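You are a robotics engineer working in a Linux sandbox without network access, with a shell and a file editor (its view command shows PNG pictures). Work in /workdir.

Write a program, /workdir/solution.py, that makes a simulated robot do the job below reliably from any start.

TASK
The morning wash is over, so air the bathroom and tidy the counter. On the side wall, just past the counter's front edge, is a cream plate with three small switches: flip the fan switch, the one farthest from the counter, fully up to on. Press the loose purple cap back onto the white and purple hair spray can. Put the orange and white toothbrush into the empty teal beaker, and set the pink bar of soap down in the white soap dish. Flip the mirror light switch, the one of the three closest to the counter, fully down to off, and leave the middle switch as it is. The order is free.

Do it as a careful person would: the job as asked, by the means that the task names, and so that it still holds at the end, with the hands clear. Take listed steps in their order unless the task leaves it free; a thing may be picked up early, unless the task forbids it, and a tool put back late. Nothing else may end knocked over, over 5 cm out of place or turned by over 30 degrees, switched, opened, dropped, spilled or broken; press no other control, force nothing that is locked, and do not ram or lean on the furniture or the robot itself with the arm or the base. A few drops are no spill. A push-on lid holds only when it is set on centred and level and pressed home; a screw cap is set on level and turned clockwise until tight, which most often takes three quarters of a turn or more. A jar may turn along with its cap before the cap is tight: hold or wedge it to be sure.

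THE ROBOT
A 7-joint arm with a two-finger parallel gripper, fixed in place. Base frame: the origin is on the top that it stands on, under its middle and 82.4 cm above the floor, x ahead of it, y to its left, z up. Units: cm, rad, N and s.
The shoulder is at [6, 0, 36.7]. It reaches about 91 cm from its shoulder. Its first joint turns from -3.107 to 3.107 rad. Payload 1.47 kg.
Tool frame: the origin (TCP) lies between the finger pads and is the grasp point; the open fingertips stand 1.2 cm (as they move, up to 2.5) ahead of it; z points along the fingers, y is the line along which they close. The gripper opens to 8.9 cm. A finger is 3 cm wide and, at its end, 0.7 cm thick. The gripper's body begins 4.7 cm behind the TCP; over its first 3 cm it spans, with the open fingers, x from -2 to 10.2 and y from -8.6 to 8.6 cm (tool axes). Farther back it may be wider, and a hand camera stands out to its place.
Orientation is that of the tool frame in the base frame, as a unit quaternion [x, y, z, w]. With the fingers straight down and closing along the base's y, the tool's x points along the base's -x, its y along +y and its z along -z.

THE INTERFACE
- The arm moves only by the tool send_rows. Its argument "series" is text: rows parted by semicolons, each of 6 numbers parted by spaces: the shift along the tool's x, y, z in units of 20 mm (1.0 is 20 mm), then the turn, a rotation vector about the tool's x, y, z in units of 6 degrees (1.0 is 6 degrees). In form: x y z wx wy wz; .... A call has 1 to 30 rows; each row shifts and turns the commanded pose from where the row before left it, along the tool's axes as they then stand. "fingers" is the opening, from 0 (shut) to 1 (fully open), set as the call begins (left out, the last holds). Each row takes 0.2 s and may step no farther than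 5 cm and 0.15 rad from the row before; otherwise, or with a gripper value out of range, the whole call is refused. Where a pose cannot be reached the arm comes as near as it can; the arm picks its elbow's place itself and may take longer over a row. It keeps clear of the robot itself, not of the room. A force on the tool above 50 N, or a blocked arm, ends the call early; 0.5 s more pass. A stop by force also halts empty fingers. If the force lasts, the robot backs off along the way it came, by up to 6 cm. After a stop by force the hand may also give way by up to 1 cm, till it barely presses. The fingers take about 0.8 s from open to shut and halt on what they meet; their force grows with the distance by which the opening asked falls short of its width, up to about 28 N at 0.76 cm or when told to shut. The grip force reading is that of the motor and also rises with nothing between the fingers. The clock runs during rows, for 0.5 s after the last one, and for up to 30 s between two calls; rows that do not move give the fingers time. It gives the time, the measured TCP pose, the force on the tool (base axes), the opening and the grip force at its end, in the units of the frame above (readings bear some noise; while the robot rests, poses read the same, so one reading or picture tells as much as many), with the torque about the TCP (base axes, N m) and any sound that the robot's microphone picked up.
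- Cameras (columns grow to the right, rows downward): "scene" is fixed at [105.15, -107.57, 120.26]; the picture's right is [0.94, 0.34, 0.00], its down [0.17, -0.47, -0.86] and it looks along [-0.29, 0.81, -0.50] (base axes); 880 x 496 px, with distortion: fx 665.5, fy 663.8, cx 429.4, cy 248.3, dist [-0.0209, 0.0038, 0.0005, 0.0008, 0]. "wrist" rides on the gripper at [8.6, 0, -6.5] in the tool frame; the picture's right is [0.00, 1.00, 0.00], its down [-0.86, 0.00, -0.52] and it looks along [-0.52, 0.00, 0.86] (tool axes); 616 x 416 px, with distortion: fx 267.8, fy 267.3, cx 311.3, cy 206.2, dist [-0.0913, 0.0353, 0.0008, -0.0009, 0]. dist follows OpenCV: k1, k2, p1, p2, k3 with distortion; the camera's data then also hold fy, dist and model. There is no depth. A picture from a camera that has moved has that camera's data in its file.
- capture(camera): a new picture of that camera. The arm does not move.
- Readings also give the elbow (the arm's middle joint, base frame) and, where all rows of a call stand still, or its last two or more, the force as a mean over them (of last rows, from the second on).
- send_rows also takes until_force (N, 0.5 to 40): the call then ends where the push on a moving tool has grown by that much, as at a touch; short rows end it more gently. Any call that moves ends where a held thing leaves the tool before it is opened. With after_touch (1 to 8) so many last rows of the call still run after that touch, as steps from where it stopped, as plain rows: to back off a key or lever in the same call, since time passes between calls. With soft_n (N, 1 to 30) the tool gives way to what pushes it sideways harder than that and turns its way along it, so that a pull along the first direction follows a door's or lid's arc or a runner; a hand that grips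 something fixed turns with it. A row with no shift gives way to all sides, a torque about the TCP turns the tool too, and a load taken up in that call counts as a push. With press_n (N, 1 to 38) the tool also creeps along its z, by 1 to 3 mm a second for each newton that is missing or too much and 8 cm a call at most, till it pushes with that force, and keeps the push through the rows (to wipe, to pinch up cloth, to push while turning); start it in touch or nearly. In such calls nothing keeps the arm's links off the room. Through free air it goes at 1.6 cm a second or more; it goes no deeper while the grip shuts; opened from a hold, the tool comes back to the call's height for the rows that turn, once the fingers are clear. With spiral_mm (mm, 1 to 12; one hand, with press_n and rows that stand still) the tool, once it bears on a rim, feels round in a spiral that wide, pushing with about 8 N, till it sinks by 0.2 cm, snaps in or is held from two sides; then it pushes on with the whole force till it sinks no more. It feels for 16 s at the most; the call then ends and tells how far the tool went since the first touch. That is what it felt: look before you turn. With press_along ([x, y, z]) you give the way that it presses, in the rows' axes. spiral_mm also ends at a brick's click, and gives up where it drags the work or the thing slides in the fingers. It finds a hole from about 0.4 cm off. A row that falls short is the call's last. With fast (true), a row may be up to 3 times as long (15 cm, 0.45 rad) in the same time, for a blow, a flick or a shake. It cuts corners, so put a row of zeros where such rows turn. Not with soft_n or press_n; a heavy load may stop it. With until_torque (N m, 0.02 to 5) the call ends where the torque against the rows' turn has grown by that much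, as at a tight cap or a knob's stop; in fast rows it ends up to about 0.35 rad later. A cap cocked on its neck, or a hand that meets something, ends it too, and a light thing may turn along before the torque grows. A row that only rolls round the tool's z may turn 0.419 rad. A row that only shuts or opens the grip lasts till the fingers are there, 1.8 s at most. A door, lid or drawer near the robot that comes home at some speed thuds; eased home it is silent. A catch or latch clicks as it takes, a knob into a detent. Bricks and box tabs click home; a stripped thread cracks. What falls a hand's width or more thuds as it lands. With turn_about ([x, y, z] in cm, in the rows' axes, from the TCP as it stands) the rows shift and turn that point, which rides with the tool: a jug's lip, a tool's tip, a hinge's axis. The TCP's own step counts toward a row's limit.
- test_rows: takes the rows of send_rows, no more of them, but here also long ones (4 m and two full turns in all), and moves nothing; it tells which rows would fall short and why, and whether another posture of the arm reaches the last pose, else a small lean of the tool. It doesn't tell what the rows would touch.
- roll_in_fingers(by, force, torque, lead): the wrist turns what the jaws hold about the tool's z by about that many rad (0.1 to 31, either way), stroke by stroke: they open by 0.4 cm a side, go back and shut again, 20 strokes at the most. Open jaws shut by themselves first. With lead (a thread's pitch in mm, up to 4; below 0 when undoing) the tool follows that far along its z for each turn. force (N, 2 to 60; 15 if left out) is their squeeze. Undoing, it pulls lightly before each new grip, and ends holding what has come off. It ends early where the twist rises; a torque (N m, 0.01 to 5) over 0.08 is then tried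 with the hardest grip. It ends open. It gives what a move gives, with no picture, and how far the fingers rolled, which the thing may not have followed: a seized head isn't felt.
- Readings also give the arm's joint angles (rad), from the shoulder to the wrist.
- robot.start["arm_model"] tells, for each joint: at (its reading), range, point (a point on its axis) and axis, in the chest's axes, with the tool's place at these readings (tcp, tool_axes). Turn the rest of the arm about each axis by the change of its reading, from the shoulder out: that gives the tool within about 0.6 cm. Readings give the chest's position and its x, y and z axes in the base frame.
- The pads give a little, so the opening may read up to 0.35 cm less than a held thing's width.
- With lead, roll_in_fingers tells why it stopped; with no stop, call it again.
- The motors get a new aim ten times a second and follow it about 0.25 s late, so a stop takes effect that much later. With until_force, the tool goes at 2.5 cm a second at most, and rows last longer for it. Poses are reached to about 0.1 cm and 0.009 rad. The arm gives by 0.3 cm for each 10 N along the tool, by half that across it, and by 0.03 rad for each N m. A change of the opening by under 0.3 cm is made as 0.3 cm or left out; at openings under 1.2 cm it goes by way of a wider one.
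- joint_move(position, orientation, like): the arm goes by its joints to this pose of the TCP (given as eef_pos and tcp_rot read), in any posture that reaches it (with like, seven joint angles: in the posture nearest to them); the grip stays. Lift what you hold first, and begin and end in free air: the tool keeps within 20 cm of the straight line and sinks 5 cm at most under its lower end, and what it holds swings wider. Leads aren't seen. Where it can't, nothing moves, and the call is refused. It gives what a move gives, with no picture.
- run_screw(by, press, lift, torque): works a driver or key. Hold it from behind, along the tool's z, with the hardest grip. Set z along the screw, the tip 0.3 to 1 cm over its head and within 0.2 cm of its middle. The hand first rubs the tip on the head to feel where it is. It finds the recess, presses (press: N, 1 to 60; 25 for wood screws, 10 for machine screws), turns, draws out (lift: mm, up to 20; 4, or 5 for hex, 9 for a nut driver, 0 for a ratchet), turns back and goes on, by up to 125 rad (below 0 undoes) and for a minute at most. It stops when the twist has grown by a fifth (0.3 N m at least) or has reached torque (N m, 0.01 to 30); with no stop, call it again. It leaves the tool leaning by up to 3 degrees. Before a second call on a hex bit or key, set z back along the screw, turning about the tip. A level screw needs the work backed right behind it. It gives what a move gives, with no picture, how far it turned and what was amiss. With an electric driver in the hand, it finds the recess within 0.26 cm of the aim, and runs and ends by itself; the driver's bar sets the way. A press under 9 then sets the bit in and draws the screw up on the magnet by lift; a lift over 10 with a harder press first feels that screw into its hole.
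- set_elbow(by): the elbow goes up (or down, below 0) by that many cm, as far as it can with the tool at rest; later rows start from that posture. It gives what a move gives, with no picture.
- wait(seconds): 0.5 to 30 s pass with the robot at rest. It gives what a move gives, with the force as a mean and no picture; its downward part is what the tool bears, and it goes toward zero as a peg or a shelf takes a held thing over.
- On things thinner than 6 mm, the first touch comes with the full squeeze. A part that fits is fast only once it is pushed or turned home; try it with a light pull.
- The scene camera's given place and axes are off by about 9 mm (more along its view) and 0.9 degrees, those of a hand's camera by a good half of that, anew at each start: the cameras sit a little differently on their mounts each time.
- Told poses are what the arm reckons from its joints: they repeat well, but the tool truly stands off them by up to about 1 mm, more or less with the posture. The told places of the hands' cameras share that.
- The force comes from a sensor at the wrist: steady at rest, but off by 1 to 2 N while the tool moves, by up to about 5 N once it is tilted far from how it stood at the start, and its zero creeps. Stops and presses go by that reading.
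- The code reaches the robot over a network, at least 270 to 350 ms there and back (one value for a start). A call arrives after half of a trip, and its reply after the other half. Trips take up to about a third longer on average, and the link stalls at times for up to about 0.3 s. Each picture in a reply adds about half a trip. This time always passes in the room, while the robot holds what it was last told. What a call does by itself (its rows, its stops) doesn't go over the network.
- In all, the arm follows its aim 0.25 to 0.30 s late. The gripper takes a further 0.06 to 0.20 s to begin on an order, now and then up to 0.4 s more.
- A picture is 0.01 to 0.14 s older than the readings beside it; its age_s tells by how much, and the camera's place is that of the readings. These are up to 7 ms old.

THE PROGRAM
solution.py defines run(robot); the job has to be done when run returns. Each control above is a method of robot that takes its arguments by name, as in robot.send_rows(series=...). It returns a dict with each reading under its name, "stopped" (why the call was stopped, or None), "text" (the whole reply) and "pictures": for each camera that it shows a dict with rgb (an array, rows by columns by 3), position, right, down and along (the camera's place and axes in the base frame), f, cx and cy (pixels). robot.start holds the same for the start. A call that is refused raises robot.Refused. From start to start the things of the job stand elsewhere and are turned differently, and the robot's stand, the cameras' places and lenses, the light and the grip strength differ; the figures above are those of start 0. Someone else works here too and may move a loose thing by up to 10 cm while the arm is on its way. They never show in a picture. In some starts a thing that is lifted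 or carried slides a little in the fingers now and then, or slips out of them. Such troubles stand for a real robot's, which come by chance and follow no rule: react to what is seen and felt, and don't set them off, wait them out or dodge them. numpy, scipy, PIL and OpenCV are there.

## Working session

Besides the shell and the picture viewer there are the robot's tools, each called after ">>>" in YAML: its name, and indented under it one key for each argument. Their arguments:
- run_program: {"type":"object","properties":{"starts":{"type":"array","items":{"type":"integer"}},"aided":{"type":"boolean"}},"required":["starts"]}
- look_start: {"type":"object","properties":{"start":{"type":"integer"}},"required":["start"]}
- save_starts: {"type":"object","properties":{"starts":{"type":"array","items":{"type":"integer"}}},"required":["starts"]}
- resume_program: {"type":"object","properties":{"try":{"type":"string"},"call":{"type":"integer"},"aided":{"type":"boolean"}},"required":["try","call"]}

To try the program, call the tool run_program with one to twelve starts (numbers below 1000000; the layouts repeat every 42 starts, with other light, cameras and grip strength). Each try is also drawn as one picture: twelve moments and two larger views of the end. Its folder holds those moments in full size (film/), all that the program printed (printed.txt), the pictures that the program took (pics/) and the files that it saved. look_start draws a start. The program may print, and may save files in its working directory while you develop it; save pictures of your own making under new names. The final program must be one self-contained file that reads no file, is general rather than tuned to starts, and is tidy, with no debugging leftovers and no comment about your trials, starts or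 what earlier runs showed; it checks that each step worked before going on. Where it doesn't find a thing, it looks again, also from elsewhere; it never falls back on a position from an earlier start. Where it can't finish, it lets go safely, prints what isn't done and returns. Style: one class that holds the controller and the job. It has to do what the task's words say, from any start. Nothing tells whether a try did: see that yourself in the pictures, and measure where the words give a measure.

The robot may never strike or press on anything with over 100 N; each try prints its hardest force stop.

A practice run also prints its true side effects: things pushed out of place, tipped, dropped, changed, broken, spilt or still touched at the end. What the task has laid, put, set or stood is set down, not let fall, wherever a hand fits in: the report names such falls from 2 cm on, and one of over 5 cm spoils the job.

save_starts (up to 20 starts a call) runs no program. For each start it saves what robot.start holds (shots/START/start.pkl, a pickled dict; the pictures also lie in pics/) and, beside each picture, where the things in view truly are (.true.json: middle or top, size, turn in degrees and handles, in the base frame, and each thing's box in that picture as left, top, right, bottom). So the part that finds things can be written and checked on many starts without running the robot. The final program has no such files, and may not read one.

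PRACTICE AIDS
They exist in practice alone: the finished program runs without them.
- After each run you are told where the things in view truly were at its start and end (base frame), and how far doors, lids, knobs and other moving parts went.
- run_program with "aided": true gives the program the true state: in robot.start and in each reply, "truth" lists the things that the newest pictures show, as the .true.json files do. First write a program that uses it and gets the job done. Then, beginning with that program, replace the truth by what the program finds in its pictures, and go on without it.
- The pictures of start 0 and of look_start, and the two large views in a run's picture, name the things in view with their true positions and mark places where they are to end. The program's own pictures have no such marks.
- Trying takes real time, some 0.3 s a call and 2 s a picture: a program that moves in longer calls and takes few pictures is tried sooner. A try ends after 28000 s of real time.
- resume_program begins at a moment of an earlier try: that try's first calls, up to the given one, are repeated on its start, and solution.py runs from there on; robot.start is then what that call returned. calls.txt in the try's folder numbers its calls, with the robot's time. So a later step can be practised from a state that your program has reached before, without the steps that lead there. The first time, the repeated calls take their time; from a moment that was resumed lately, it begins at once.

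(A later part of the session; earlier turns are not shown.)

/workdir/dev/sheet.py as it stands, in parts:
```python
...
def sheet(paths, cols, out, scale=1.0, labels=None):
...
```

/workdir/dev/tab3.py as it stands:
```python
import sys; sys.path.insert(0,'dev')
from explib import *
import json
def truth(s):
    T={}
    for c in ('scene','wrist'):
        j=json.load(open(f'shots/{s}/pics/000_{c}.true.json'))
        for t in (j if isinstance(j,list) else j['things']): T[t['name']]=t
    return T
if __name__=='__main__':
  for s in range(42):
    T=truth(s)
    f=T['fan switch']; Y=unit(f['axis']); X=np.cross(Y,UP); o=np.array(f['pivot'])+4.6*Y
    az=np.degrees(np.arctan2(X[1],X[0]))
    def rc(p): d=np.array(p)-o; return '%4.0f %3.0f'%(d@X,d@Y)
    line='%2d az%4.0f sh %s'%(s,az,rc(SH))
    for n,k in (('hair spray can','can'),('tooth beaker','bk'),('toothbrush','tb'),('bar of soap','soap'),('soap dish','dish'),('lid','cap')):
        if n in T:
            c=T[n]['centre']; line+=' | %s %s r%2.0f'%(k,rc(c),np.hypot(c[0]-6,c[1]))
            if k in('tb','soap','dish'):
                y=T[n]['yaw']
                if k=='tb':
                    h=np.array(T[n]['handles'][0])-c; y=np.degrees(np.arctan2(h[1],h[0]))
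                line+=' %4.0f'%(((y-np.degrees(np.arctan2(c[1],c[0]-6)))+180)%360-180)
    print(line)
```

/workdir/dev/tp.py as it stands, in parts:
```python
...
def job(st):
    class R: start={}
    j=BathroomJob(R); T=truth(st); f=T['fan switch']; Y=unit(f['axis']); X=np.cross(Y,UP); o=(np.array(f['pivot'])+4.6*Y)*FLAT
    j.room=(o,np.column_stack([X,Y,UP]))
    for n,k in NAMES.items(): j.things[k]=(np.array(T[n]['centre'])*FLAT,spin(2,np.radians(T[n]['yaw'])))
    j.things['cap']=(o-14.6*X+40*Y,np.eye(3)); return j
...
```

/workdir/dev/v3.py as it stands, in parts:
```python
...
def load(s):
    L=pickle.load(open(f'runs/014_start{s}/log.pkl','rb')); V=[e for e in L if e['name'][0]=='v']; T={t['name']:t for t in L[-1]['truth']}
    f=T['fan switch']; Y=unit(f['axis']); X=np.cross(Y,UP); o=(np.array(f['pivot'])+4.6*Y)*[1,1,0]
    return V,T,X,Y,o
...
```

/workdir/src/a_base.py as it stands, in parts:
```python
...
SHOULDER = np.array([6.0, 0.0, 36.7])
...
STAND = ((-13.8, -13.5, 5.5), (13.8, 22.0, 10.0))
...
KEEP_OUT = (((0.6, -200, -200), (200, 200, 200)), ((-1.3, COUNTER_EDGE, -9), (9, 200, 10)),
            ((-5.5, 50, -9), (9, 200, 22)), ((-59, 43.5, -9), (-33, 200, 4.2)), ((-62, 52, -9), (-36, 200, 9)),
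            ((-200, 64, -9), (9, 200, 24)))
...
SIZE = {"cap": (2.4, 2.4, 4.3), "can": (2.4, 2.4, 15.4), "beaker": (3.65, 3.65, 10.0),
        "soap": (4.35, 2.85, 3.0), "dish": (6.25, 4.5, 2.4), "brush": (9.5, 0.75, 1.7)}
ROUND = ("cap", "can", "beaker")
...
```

```bash
cd /workdir && cat dev/sheet.py dev/v3.py dev/cal.py dev/f2.py dev/e7.py | head -220
```

```text
import sys, cv2, numpy as np
def sheet(paths, cols, out, scale=1.0, labels=None):
    ims=[]
    for i,p in enumerate(paths):
        im=cv2.imread(p) if isinstance(p,str) else p.copy()
        im=cv2.resize(im,None,fx=scale,fy=scale,interpolation=cv2.INTER_AREA if scale<1 else cv2.INTER_CUBIC)
        if labels is not None: cv2.putText(im,str(labels[i]),(4,18),0,0.6,(0,255,255),2)
        ims.append(im)
    h=max(i.shape[0] for i in ims); w=max(i.shape[1] for i in ims)
    rows=(len(ims)+cols-1)//cols
    S=np.zeros((rows*h,cols*w,3),np.uint8)
    for i,im in enumerate(ims):
        S[i//cols*h:i//cols*h+im.shape[0], i%cols*w:i%cols*w+im.shape[1]]=im
    cv2.imwrite(out,S)
if __name__=='__main__':
    cam=sys.argv[1]; ss=list(map(int,sys.argv[3:]))
    sheet([f'shots/{s}/pics/000_{cam}.png' for s in ss],3,sys.argv[2],0.72 if cam=='scene' else 0.9,ss)
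import sys; sys.path.insert(0,'dev')
from cal import *
from sheet import *
m,XS=pickle.load(open('dev/cal2.pkl','rb'))
def project(p,P,x):
    K,D=KD(p); R=camR(p); C=p['position']+R@x[:3]; R=R@rotv(x[3:])
    Q=(np.asarray(P,float).reshape(-1,3)-C)@R
    uv=cv2.projectPoints(Q,np.zeros(3),np.zeros(3),K,D)[0][:,0]; uv[(Q[:,2]<1)|(np.hypot(Q[:,0],Q[:,1])>1.7*Q[:,2])]=-9
    return uv
def plane(e,x,o,A,B,ar,br,k=8):
    a,b=np.meshgrid(np.arange(*ar,1/k),np.arange(*br,1/k))
    uv=project(e['pic'],o+a[...,None]*A+b[...,None]*B,x).reshape(a.shape+(2,)).astype(np.float32)
    im=cv2.remap(cv2.cvtColor(e['pic']['rgb'],cv2.COLOR_RGB2BGR),uv[...,0],uv[...,1],cv2.INTER_CUBIC); im=(255*(im/255.)**.8).astype(np.uint8)
    for v in range(-100,100,5):
        if ar[0]<=v<ar[1]: im[::3,int((v-ar[0])*k)]=(0,0,255); cv2.putText(im,str(v),(int((v-ar[0])*k),10),0,.35,(0,255,255))
        if br[0]<=v<br[1]: im[int((v-br[0])*k),::3]=(0,0,255); cv2.putText(im,str(v),(0,int((v-br[0])*k)),0,.35,(0,255,255))
    return im
def load(s):
    L=pickle.load(open(f'runs/014_start{s}/log.pkl','rb')); V=[e for e in L if e['name'][0]=='v']; T={t['name']:t for t in L[-1]['truth']}
    f=T['fan switch']; Y=unit(f['axis']); X=np.cross(Y,UP); o=(np.array(f['pivot'])+4.6*Y)*[1,1,0]
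    return V,T,X,Y,o
if __name__=='__main__':
    out=[]
    V,T,X,Y,o=load(29); x=XS[29]
    out.append(plane(V[1],x,o,Y,X,(5,65),(-40,10)))
    out.append(plane(V[1],x,o+UP*10,Y,X,(5,65),(-40,10)))
    out.append(plane(V[5],x,o+UP*10,Y,X,(5,65),(-40,10)))
    for s,i in ((29,4),(0,4),(15,4)):
        V,T,X,Y,o=load(s); x=XS[s]
        out.append(plane(V[i],x,UP*10,np.array([0,1,0]),np.array([1,0,0]),(-30,30),(-25,25)))
    sheet(out,3,'view/a.png',1.25)
import sys; sys.path.insert(0,'dev')
from explib import *
import cv2, itertools
from scipy.optimize import least_squares
np.set_printoptions(precision=2,suppress=True,linewidth=150)
def KD(p): return np.array([[p['f'],0,p['cx']],[0,p['fy'],p['cy']],[0,0,1]]),np.array(p['dist'],float)
def camR(p): return np.column_stack([p['right'],p['down'],p['along']])
def rays(p,uv):
    K,D=KD(p); n=cv2.undistortPointsIter(np.asarray(uv,float).reshape(-1,1,2),K,D,None,None,(3,30,1e-6))[:,0]
    r=np.c_[n,np.ones(len(n))]; return r/np.linalg.norm(r,axis=1)[:,None]
def calib(P,verbose=True):
    sift=cv2.SIFT_create(contrastThreshold=0.012,enable_precise_upscale=True)
    F=[]
    for p in P:
        g=cv2.cvtColor(p['rgb'],cv2.COLOR_RGB2GRAY); k,d=sift.detectAndCompute(g,None)
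        F.append((rays(p,[x.pt for x in k]),d))
    I=[];J=[];A=[];B=[]
    for i,j in itertools.combinations(range(len(P)),2):
        for m,n in cv2.BFMatcher().knnMatch(F[i][1],F[j][1],k=2):
            if m.distance<0.8*n.distance: I.append(i);J.append(j);A.append(F[i][0][m.queryIdx]);B.append(F[j][0][m.trainIdx])
    I,J,A,B=map(np.array,(I,J,A,B))
    Rs=np.array([camR(p) for p in P]); Cs=np.array([p['position'] for p in P])
    def res(x,sel):
        R=Rs@rotv(x[3:]); C=Cs+Rs@x[:3]
        a=np.einsum('nij,nj->ni',R[I[sel]],A[sel]); b=np.einsum('nij,nj->ni',R[J[sel]],B[sel]); t=C[J[sel]]-C[I[sel]]
        return 268*np.einsum('ni,ni->n',np.cross(a,b),t)/np.sqrt((np.cross(a,t)**2).sum(1)+(np.cross(b,t)**2).sum(1))
    x=np.zeros(6); sel=np.linalg.norm(A-B,axis=1)>0.02
    base=sel.copy()
    for th,sc in ((12,2),(3,0.7),(1.5,0.3)):
        sel=base&(abs(res(x,slice(None)))<th)
        r=least_squares(lambda x:np.r_[res(x,sel),x[:3]/2,x[3:]/0.03],x,loss='cauchy',f_scale=sc,x_scale=[1,1,1,.02,.02,.02]); x=r.x
    e=res(x,sel); cov=np.linalg.inv(r.jac.T@r.jac)*np.mean(e**2)
    if verbose: print(len(A),sel.sum(),'rms %.2f'%e.std(),'t',x[:3],'r',np.degrees(x[3:]),'sd',np.sqrt(np.diag(cov))*[1,1,1,57,57,57])
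    return x
if __name__=='__main__':
    out={}
    for s in (0,2,9,15,19,29):
        L=pickle.load(open(f'runs/014_start{s}/log.pkl','rb')); V=[e for e in L if e['name'][0]=='v']
        st=pickle.load(open(f'shots/{s}/start.pkl','rb'))
        P=[e['pic'] for e in V]
        t=time.time(); x=calib(P+[st['pictures']['wrist']]); out[s]=x
        calib(P[:4])
        e=V[0]; p=e['pic']; Rc=e['R'].T@camR(p); tc=e['R'].T@(p['position']-e['p'])
        print('   told mount',tc,np.degrees(Rot.from_matrix(Rc).as_euler('xyz')),'true',tc+Rc@x[:3],np.degrees(Rot.from_matrix(Rc@rotv(x[3:])).as_euler('xyz')))
    pickle.dump(out,open('dev/cal.pkl','wb'))
import sys; sys.path.insert(0,'dev')
from cal import *
from scipy.ndimage import map_coordinates, gaussian_filter
X=pickle.load(open('dev/cal.pkl','rb'))
def tipz(g): return np.sqrt(5.5**2-(g/2-.87)**2)-2.96
# model: lines as (start,end) with y measured outward from the pad, z from the tip
def lines(m):
    return [((1.6,.3,m[0]),(1.6,.6,m[0])),((1.6,m[1],-.25),(1.6,m[1]+m[5],-1.35)),((1.0,0,m[2]),(-1.0,0,m[2]+m[6])),((m[3],0,-.6),(m[3]+m[7],0,-3.0)),((1.6,m[4],-1.9),(1.6,m[4]+m[8],-3.3))]
def model(m,g,n=(3,8,12,16,10)):
    P=[];T=[]
    for sy in (1,-1):
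        for (a,b),k in zip(lines(m),n):
            a,b=[(np.array(v)+[0,g/2,tipz(g)])*[1,sy,1] for v in (a,b)]
            P.append(np.linspace(a,b,k)); T.append(np.tile(unit(b-a),(k,1)))
    return np.vstack(P),np.vstack(T)
def proj(p,mount,x,P):
    tc,Rc=mount; K,D=KD(p)
    return cv2.projectPoints((P-tc-Rc@x[:3])@(Rc@rotv(x[3:])),np.zeros(3),np.zeros(3),K,D)[0][:,0]
def measure(d,m,x,w):
    P,T=model(m,d['g']); uv=proj(d['p'],d['mount'],x,P); t=proj(d['p'],d['mount'],x,P+.05*T)-uv
    n=np.c_[t[:,1],-t[:,0]]; n/=np.linalg.norm(n,axis=1)[:,None]
    s=np.arange(-w,w+.01,.25); S=uv[:,None]+s[:,None]*n[:,None]
    v=map_coordinates(d['im'],[S[...,1],S[...,0]],order=3,mode='nearest')
    gr=abs(np.gradient(v,axis=1))**4; 
    return uv+n*((gr@s)/gr.sum(1))[:,None],n
def matches(P):
    sift=cv2.SIFT_create(contrastThreshold=0.012,enable_precise_upscale=True); F=[]
    for p in P:
        g=cv2.cvtColor(p['rgb'],cv2.COLOR_RGB2GRAY); k,d=sift.detectAndCompute(g,None); F.append((rays(p,[x.pt for x in k]),d))
    M=[]
    for i,j in itertools.combinations(range(len(P)),2):
        l=[(i,j,F[i][0][m.queryIdx],F[j][0][m.trainIdx]) for m,n in cv2.BFMatcher().knnMatch(F[i][1],F[j][1],k=2) if m.distance<0.75*n.distance]
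        l=[e for e in l if np.linalg.norm(e[2]-e[3])>.02]
        M+=l[::len(l)//100+1]
    I,J,A,B=map(np.array,zip(*M))
    Rs=np.array([camR(p) for p in P]); Cs=np.array([p['position'] for p in P])
    def res(x):
        R=Rs@rotv(x[3:]); C=Cs+Rs@x[:3]
        a=np.einsum('nij,nj->ni',R[I],A); b=np.einsum('nij,nj->ni',R[J],B); t=C[J]-C[I]
        return 268*np.einsum('ni,ni->n',np.cross(a,b),t)/np.sqrt((np.cross(a,t)**2).sum(1)+(np.cross(b,t)**2).sum(1))
    return res
if __name__=='__main__':
    DD=[]
    for s in X:
        L=pickle.load(open(f'runs/014_start{s}/log.pkl','rb')); V=[e for e in L if e['name'][0]=='v']
        st=pickle.load(open(f'shots/{s}/start.pkl','rb'))
        im=np.mean([(e['pic']['rgb'].mean(2)/255.) for e in V],0)
        tc=np.mean([e['R'].T@(e['pic']['position']-e['p']) for e in V],0); Rc=Rot.from_matrix([e['R'].T@camR(e['pic']) for e in V]).mean().as_matrix()
        print(s,tc,np.degrees(Rot.from_matrix(Rc).as_euler('xyz')),[e['opening'] for e in V])
        DD.append(dict(s=s,im=gaussian_filter(im,.6),p=V[0]['pic'],g=np.mean([e['opening'] for e in V]),mount=(tc,Rc),res=matches([e['pic'] for e in V]+[st['pictures']['wrist']])))
    m=np.array([0,.7,-.1,-1.5,.8,0,0,0,0]); xs=np.array([X[s] for s in X])
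    for w in (8,5,3,3):
        E=[measure(d,m,x,w) for d,x in zip(DD,xs)]
        def fres(d,e,m,x): return ((proj(d['p'],d['mount'],x,model(m,d['g'])[0])-e[0])*e[1]).sum(1)
        def res(v):
            return np.concatenate([np.r_[fres(d,e,v[:9],x)*2,d['res'](x)*.5] for d,e,x in zip(DD,E,v[9:].reshape(-1,6))])
        v=least_squares(res,np.r_[m,xs.ravel()],loss='cauchy',f_scale=.3 if w<6 else 2,x_scale='jac',max_nfev=25).x; m=v[:9]; xs=v[9:].reshape(-1,6)
    np.set_printoptions(precision=3); print(m)
    for d,e,x in zip(DD,E,xs):
        xf=least_squares(lambda x:fres(d,e,m,x),x,loss='cauchy',f_scale=.2,x_scale='jac').x
        k=np.array([1,1,1,57.3,57.3,57.3])
        print(d['s'],'rms %.2f'%fres(d,e,m,x).std(),x*k,'| feat',(X[d['s']]-x)*k,'| fing',(xf-x)*k)
    pickle.dump((m,dict(zip(X,xs))),open('dev/cal2.pkl','wb'))
import builtins
CAM_P=np.array([8.6,0,-6.5]); CAM_T=np.arctan2(.5159,.8566)
def look(cam,az,pitch,roll=0):
    # camera at cam, optical axis tilted outward by pitch at azimuth az, rolled about the vertical
    R=rotv([0,0,roll])@tilted(az,pitch+CAM_T,np.pi)
    return cam-R@CAM_P,R
def run(robot):
    global print
    print=lambda *a,**k:None
    a=Arm(robot)
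    T={t['name']:t for t in robot.start['truth']}
    f=T['fan switch']; Y=unit(f['axis']); X=np.cross(Y,UP); piv=np.array(f['pivot'])+4.6*Y; az=np.arctan2(X[1],X[0])
    o=np.array([6,0,0.])
    V=[(45,0,52,-0.25,0,0),(52,-3,48,0.1,-0.3,0.0),(48,-14,42,0.0,0,-1.1),(48,12,44,0.0,0,1.1),(42,0,40,-0.5,0,0),(50,-10,48,0.75,-0.45,0)]
    for i,(r,y,z,pitch,daz,roll) in enumerate(V):
        p,R=look(o+X*r+Y*y+UP*z,az+daz,pitch,roll)
        q=natural(p,R)
        if i==0: a.jm(p,R,q)
        else: a.go(p,R)
        settle(a); a.snap(f'v{i}'); builtins.print(i,np.round(a.p-p,1),np.round(a.q,1),a.last['clock'])
        if i==2: a.snap('s','scene')
    a.log.append(dict(name='truth',truth=robot.start['truth']))
    a.save()
```

View /workdir/start0/pics/000_scene.png

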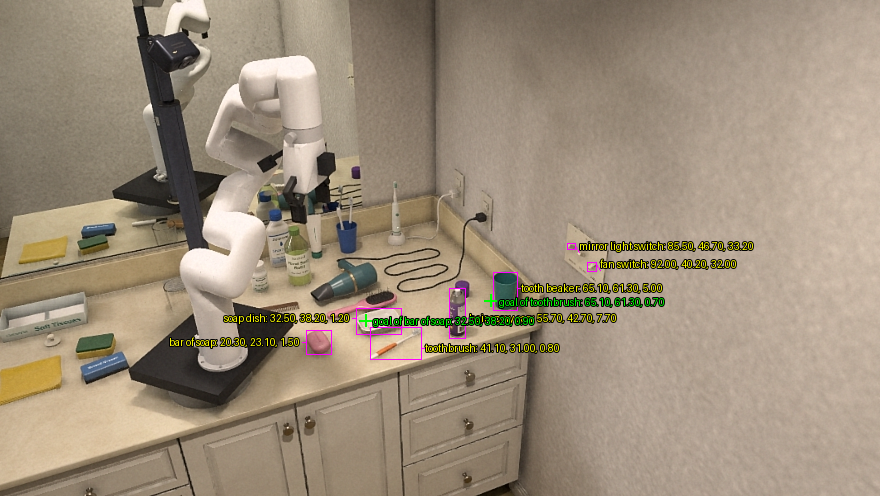

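```bash
cd /workdir && python3 - <<'E'
import sys; sys.path.insert(0,'dev')
import pickle,cv2
from sheet import sheet
L=pickle.load(open('runs/014_start9/log.pkl','rb'))
V=[e for e in L if e['name'][0]=='v']
sheet([e['pic']['rgb'][...,::-1] for e in V],3,'view/a.png',1.0)
print({k:v for k,v in V[0]['pic'].items() if k!='rgb'})
E
```

```text
{'position': array([5.106e+01, 5.000e-02, 5.206e+01]), 'right': array([-0.0027, -1.    ,  0.0019]), 'down': array([-0.9689,  0.0031,  0.2475]), 'along': array([-0.2475, -0.0011, -0.9689]), 'f': 267.8, 'cx': 311.3, 'cy': 206.2, 'fy': 267.3, 'dist': array([-0.0913,  0.0353,  0.0008, -0.0009,  0.    ]), 'model': 'radial', 'age_s': 0.103}
```

View /workdir/view/a.png

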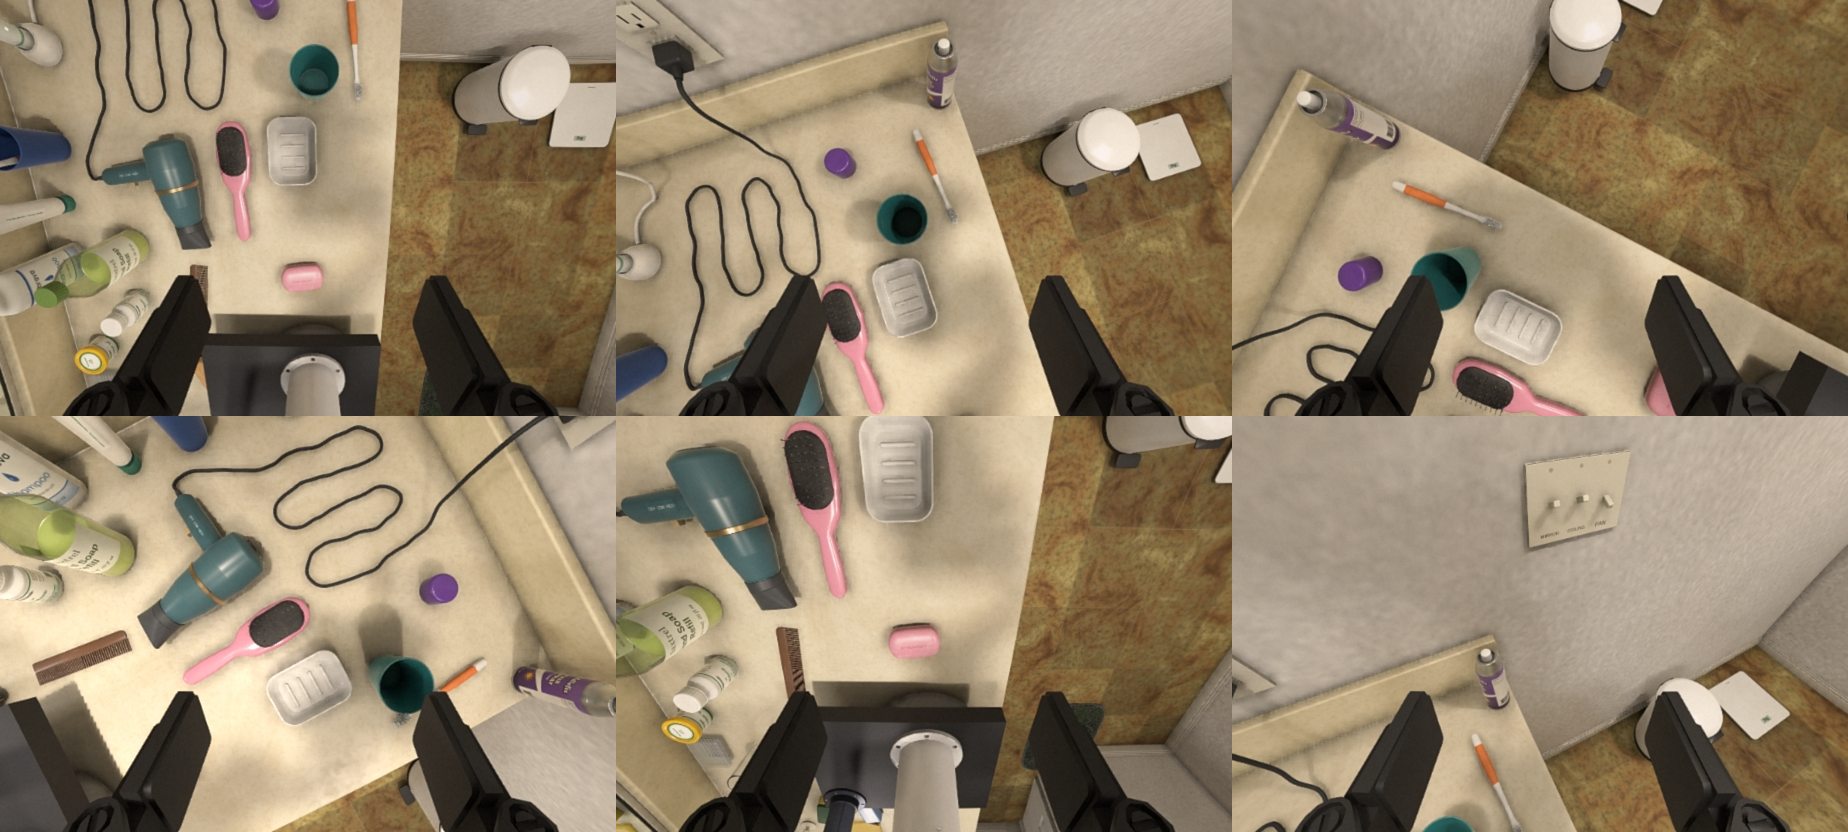

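```bash
cd /workdir && python3 dev/tp.py 2>&1 | cut -c1-130; python3 - <<'E'
import sys; sys.path.insert(0,'dev')
import pickle,numpy as np
for s in (0,1,2,3,50):
    st=pickle.load(open(f'shots/{s}/start.pkl','rb')); print(st['eef_pos'],st['tcp_rot'],st['joint angles'])
E
```

```text
 0 | cap   inf n 0 0.6s           | soap   inf n 0 0.1s           | brush   inf n 0 0.3s          
 1 | cap   inf n 0 0.2s           | soap   inf n 0 0.1s           | brush   inf n 0 0.5s          
 2 | cap   inf n 0 0.4s           | soap   inf n 0 0.1s           | brush   inf n 0 0.3s          
 3 | cap   inf n 0 0.5s           | soap   inf n 0 0.0s           | brush   inf n 0 0.3s          
 4 | cap   inf n 0 0.5s           | soap   inf n 0 0.1s           | brush   inf n 0 0.4s          
 5 | cap   inf n 0 0.7s           | soap   inf n 0 0.1s           | brush   inf n 0 0.4s          
 6 | cap   inf n 0 0.6s           | soap   inf n 0 0.1s           | brush   inf n 0 0.1s          
 7 | cap   inf n 0 0.5s           | soap   inf n 0 0.1s           | brush   inf n 0 0.3s          
 8 | cap   inf n 0 0.7s           | soap   inf n 0 0.1s           | brush   inf n 0 0.5s          
 9 | cap   inf n 0 0.6s           | soap   inf n 0 0.1s           | brush   inf n 0 0.3s          
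10 | cap   inf n 0 0.5s           | soap   inf n 0 0.0s           | brush   inf n 0 0.5s          
11 | cap   inf n 0 0.4s           | soap   inf n 0 0.0s           | brush   inf n 0 0.3s          
12 | cap   inf n 0 0.3s           | soap   inf n 0 0.1s           | brush   inf n 0 0.3s          
13 | cap   inf n 0 0.3s           | soap   inf n 0 0.1s           | brush   inf n 0 0.4s          
14 | cap   inf n 0 0.3s           | soap   inf n 0 0.0s           | brush   inf n 0 0.3s          
15 | cap   inf n 0 0.6s           | soap   inf n 0 0.1s           | brush   inf n 0 0.3s          
16 | cap   inf n 0 0.6s           | soap   inf n 0 0.1s           | brush   inf n 0 0.3s          
17 | cap   inf n 0 0.3s           | soap   inf n 0 0.1s           | brush   inf n 0 0.4s          
18 | cap   inf n 0 0.6s           | soap   inf n 0 0.1s           | brush   inf n 0 0.2s          
19 | cap   inf n 0 0.5s           | soap   inf n 0 0.1s           | brush   inf n 0 0.3s          
20 | cap   inf n 0 0.6s           | soap   inf n 0 0.1s           | brush   inf n 0 0.3s          
21 | cap   inf n 0 0.5s           | soap   inf n 0 0.1s           | brush   inf n 0 0.3s          
22 | cap   inf n 0 0.5s           | soap   inf n 0 0.1s           | brush   inf n 0 0.3s          
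23 | cap   inf n 0 0.8s           | soap   inf n 0 0.1s           | brush   inf n 0 0.3s          
24 | cap   inf n 0 0.7s           | soap   inf n 0 0.1s           | brush   inf n 0 0.3s          
25 | cap   inf n 0 0.6s           | soap   inf n 0 0.1s           | brush   inf n 0 0.3s          
26 | cap   inf n 0 0.9s           | soap   inf n 0 0.0s           | brush   inf n 0 0.4s          
27 | cap   inf n 0 0.6s           | soap   inf n 0 0.1s           | brush   inf n 0 0.4s          
28 | cap   inf n 0 0.8s           | soap   inf n 0 0.1s           | brush   inf n 0 0.3s          
29 | cap   inf n 0 0.9s           | soap   inf n 0 0.1s           | brush   inf n 0 0.4s          
30 | cap   inf n 0 0.5s           | soap   inf n 0 0.1s           | brush   inf n 0 0.3s          
31 | cap   inf n 0 0.7s           | soap   inf n 0 0.1s           | brush   inf n 0 0.3s          
32 | cap   inf n 0 0.3s           | soap   inf n 0 0.0s           | brush   inf n 0 0.4s          
33 | cap   inf n 0 0.4s           | soap   inf n 0 0.1s           | brush   inf n 0 0.4s          
34 | cap   inf n 0 0.2s           | soap   inf n 0 0.1s           | brush   inf n 0 0.4s          
35 | cap   inf n 0 0.7s           | soap   inf n 0 0.1s           | brush   inf n 0 0.4s          
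36 | cap   inf n 0 0.3s           | soap   inf n 0 0.1s           | brush   inf n 0 0.3s          
37 | cap   inf n 0 0.2s           | soap   inf n 0 0.1s           | brush   inf n 0 0.4s          
38 | cap   inf n 0 0.6s           | soap   inf n 0 0.1s           | brush   inf n 0 0.4s          
39 | cap   inf n 0 0.7s           | soap   inf n 0 0.1s           | brush   inf n 0 0.3s          
40 | cap   inf n 0 0.2s           | soap   inf n 0 0.0s           | brush   inf n 0 0.4s          
41 | cap   inf n 0 0.5s           | soap   inf n 0 0.0s           | brush   inf n 0 0.3s          
[39.09, -2.69, 60.19] [0.0, 1.0, 0.0, 0.0] [-1.728, -0.752, 0.764, 1.491, 0.602, 2.154, 2.388]
[37.33, 12.5, 58.92] [0.0, 1.0, 0.0, 0.0] [1.496, -0.499, -0.688, 1.58, -0.333, 1.941, -2.396]
[35.39, 9.22, 60.12] [0.0, 1.0, 0.0, 0.001] [1.326, -0.539, -0.578, 1.597, -0.314, 1.988, -2.456]
[39.31, 22.26, 56.49] [0.0, 1.0, 0.0, 0.0] [0.67, -0.159, -0.068, 1.518, -0.012, 1.78, -2.541]
[34.84, 11.23, 58.09] [0.001, 1.0, 0.0, 0.0] [1.304, -0.552, -0.541, 1.691, -0.293, 1.922, -2.412]
```

```bash
cd /workdir && cat > dev/map.py <<'E'
import sys; sys.path.insert(0,'dev')
from tp import *
from sheet import sheet
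COL=dict(cap=(200,0,200),can=(120,0,120),beaker=(150,150,0),soap=(180,130,255),dish=(120,120,120),brush=(0,120,255))
def draw(j,k=4.2):
    im=np.full((int(62*k),int(108*k),3),255,np.uint8); o,A=j.room
    def px(P): r=(np.atleast_2d(P)-o)@A; return np.int32(np.c_[(r[:,0]+104)*k,(68-r[:,1])*k])
    def rp(P): return px(o+np.array(P,float)@A.T)
    for lo,hi in KEEP_OUT: cv2.polylines(im,[rp([(lo[0],lo[1],0),(hi[0],lo[1],0),(hi[0],hi[1],0),(lo[0],hi[1],0)])],True,(200,200,200))
    cv2.polylines(im,[rp([(-200,16.2,0),(0,16.2,0)])],False,(0,0,0))
    lo,hi=STAND; cv2.polylines(im,[px(np.array([(lo[0],lo[1],0),(hi[0],lo[1],0),(hi[0],hi[1],0),(lo[0],hi[1],0)]))],True,(0,0,0),2)
    cv2.circle(im,tuple(px(SHOULDER)[0]),int(6.5*k),(0,0,0),1)
    for n,(p,R) in j.things.items():
        l,w,h=SIZE[n]
        if n in ROUND: cv2.circle(im,tuple(px(p)[0]),int(l*k),COL[n],-1)
        else: cv2.fillPoly(im,[px(p+np.array([(l,w,0),(l,-w,0),(-l,-w,0),(-l,w,0)])@R.T)],COL[n])
        if n=='brush': cv2.circle(im,tuple(px(p+R[:,0]*8.5)[0]),3,(0,0,0),-1)
    return im
if __name__=='__main__':
    S=list(map(int,sys.argv[1:])); sheet([draw(job(s)) for s in S],4,'view/a.png',1,None)
    im=cv2.imread('view/a.png'); h,w=draw(job(0)).shape[:2]
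    for i,s in enumerate(S): cv2.putText(im,str(s),(i%4*w+200,i//4*h+h-8),0,.7,(0,0,255),2)
    cv2.imwrite('view/a.png',im)
E
python3 dev/map.py 1 34 36 37 40 6 7 9 21 12 18 10 11 17 26 41 4 14 32 22
```

```text
(no output)
```

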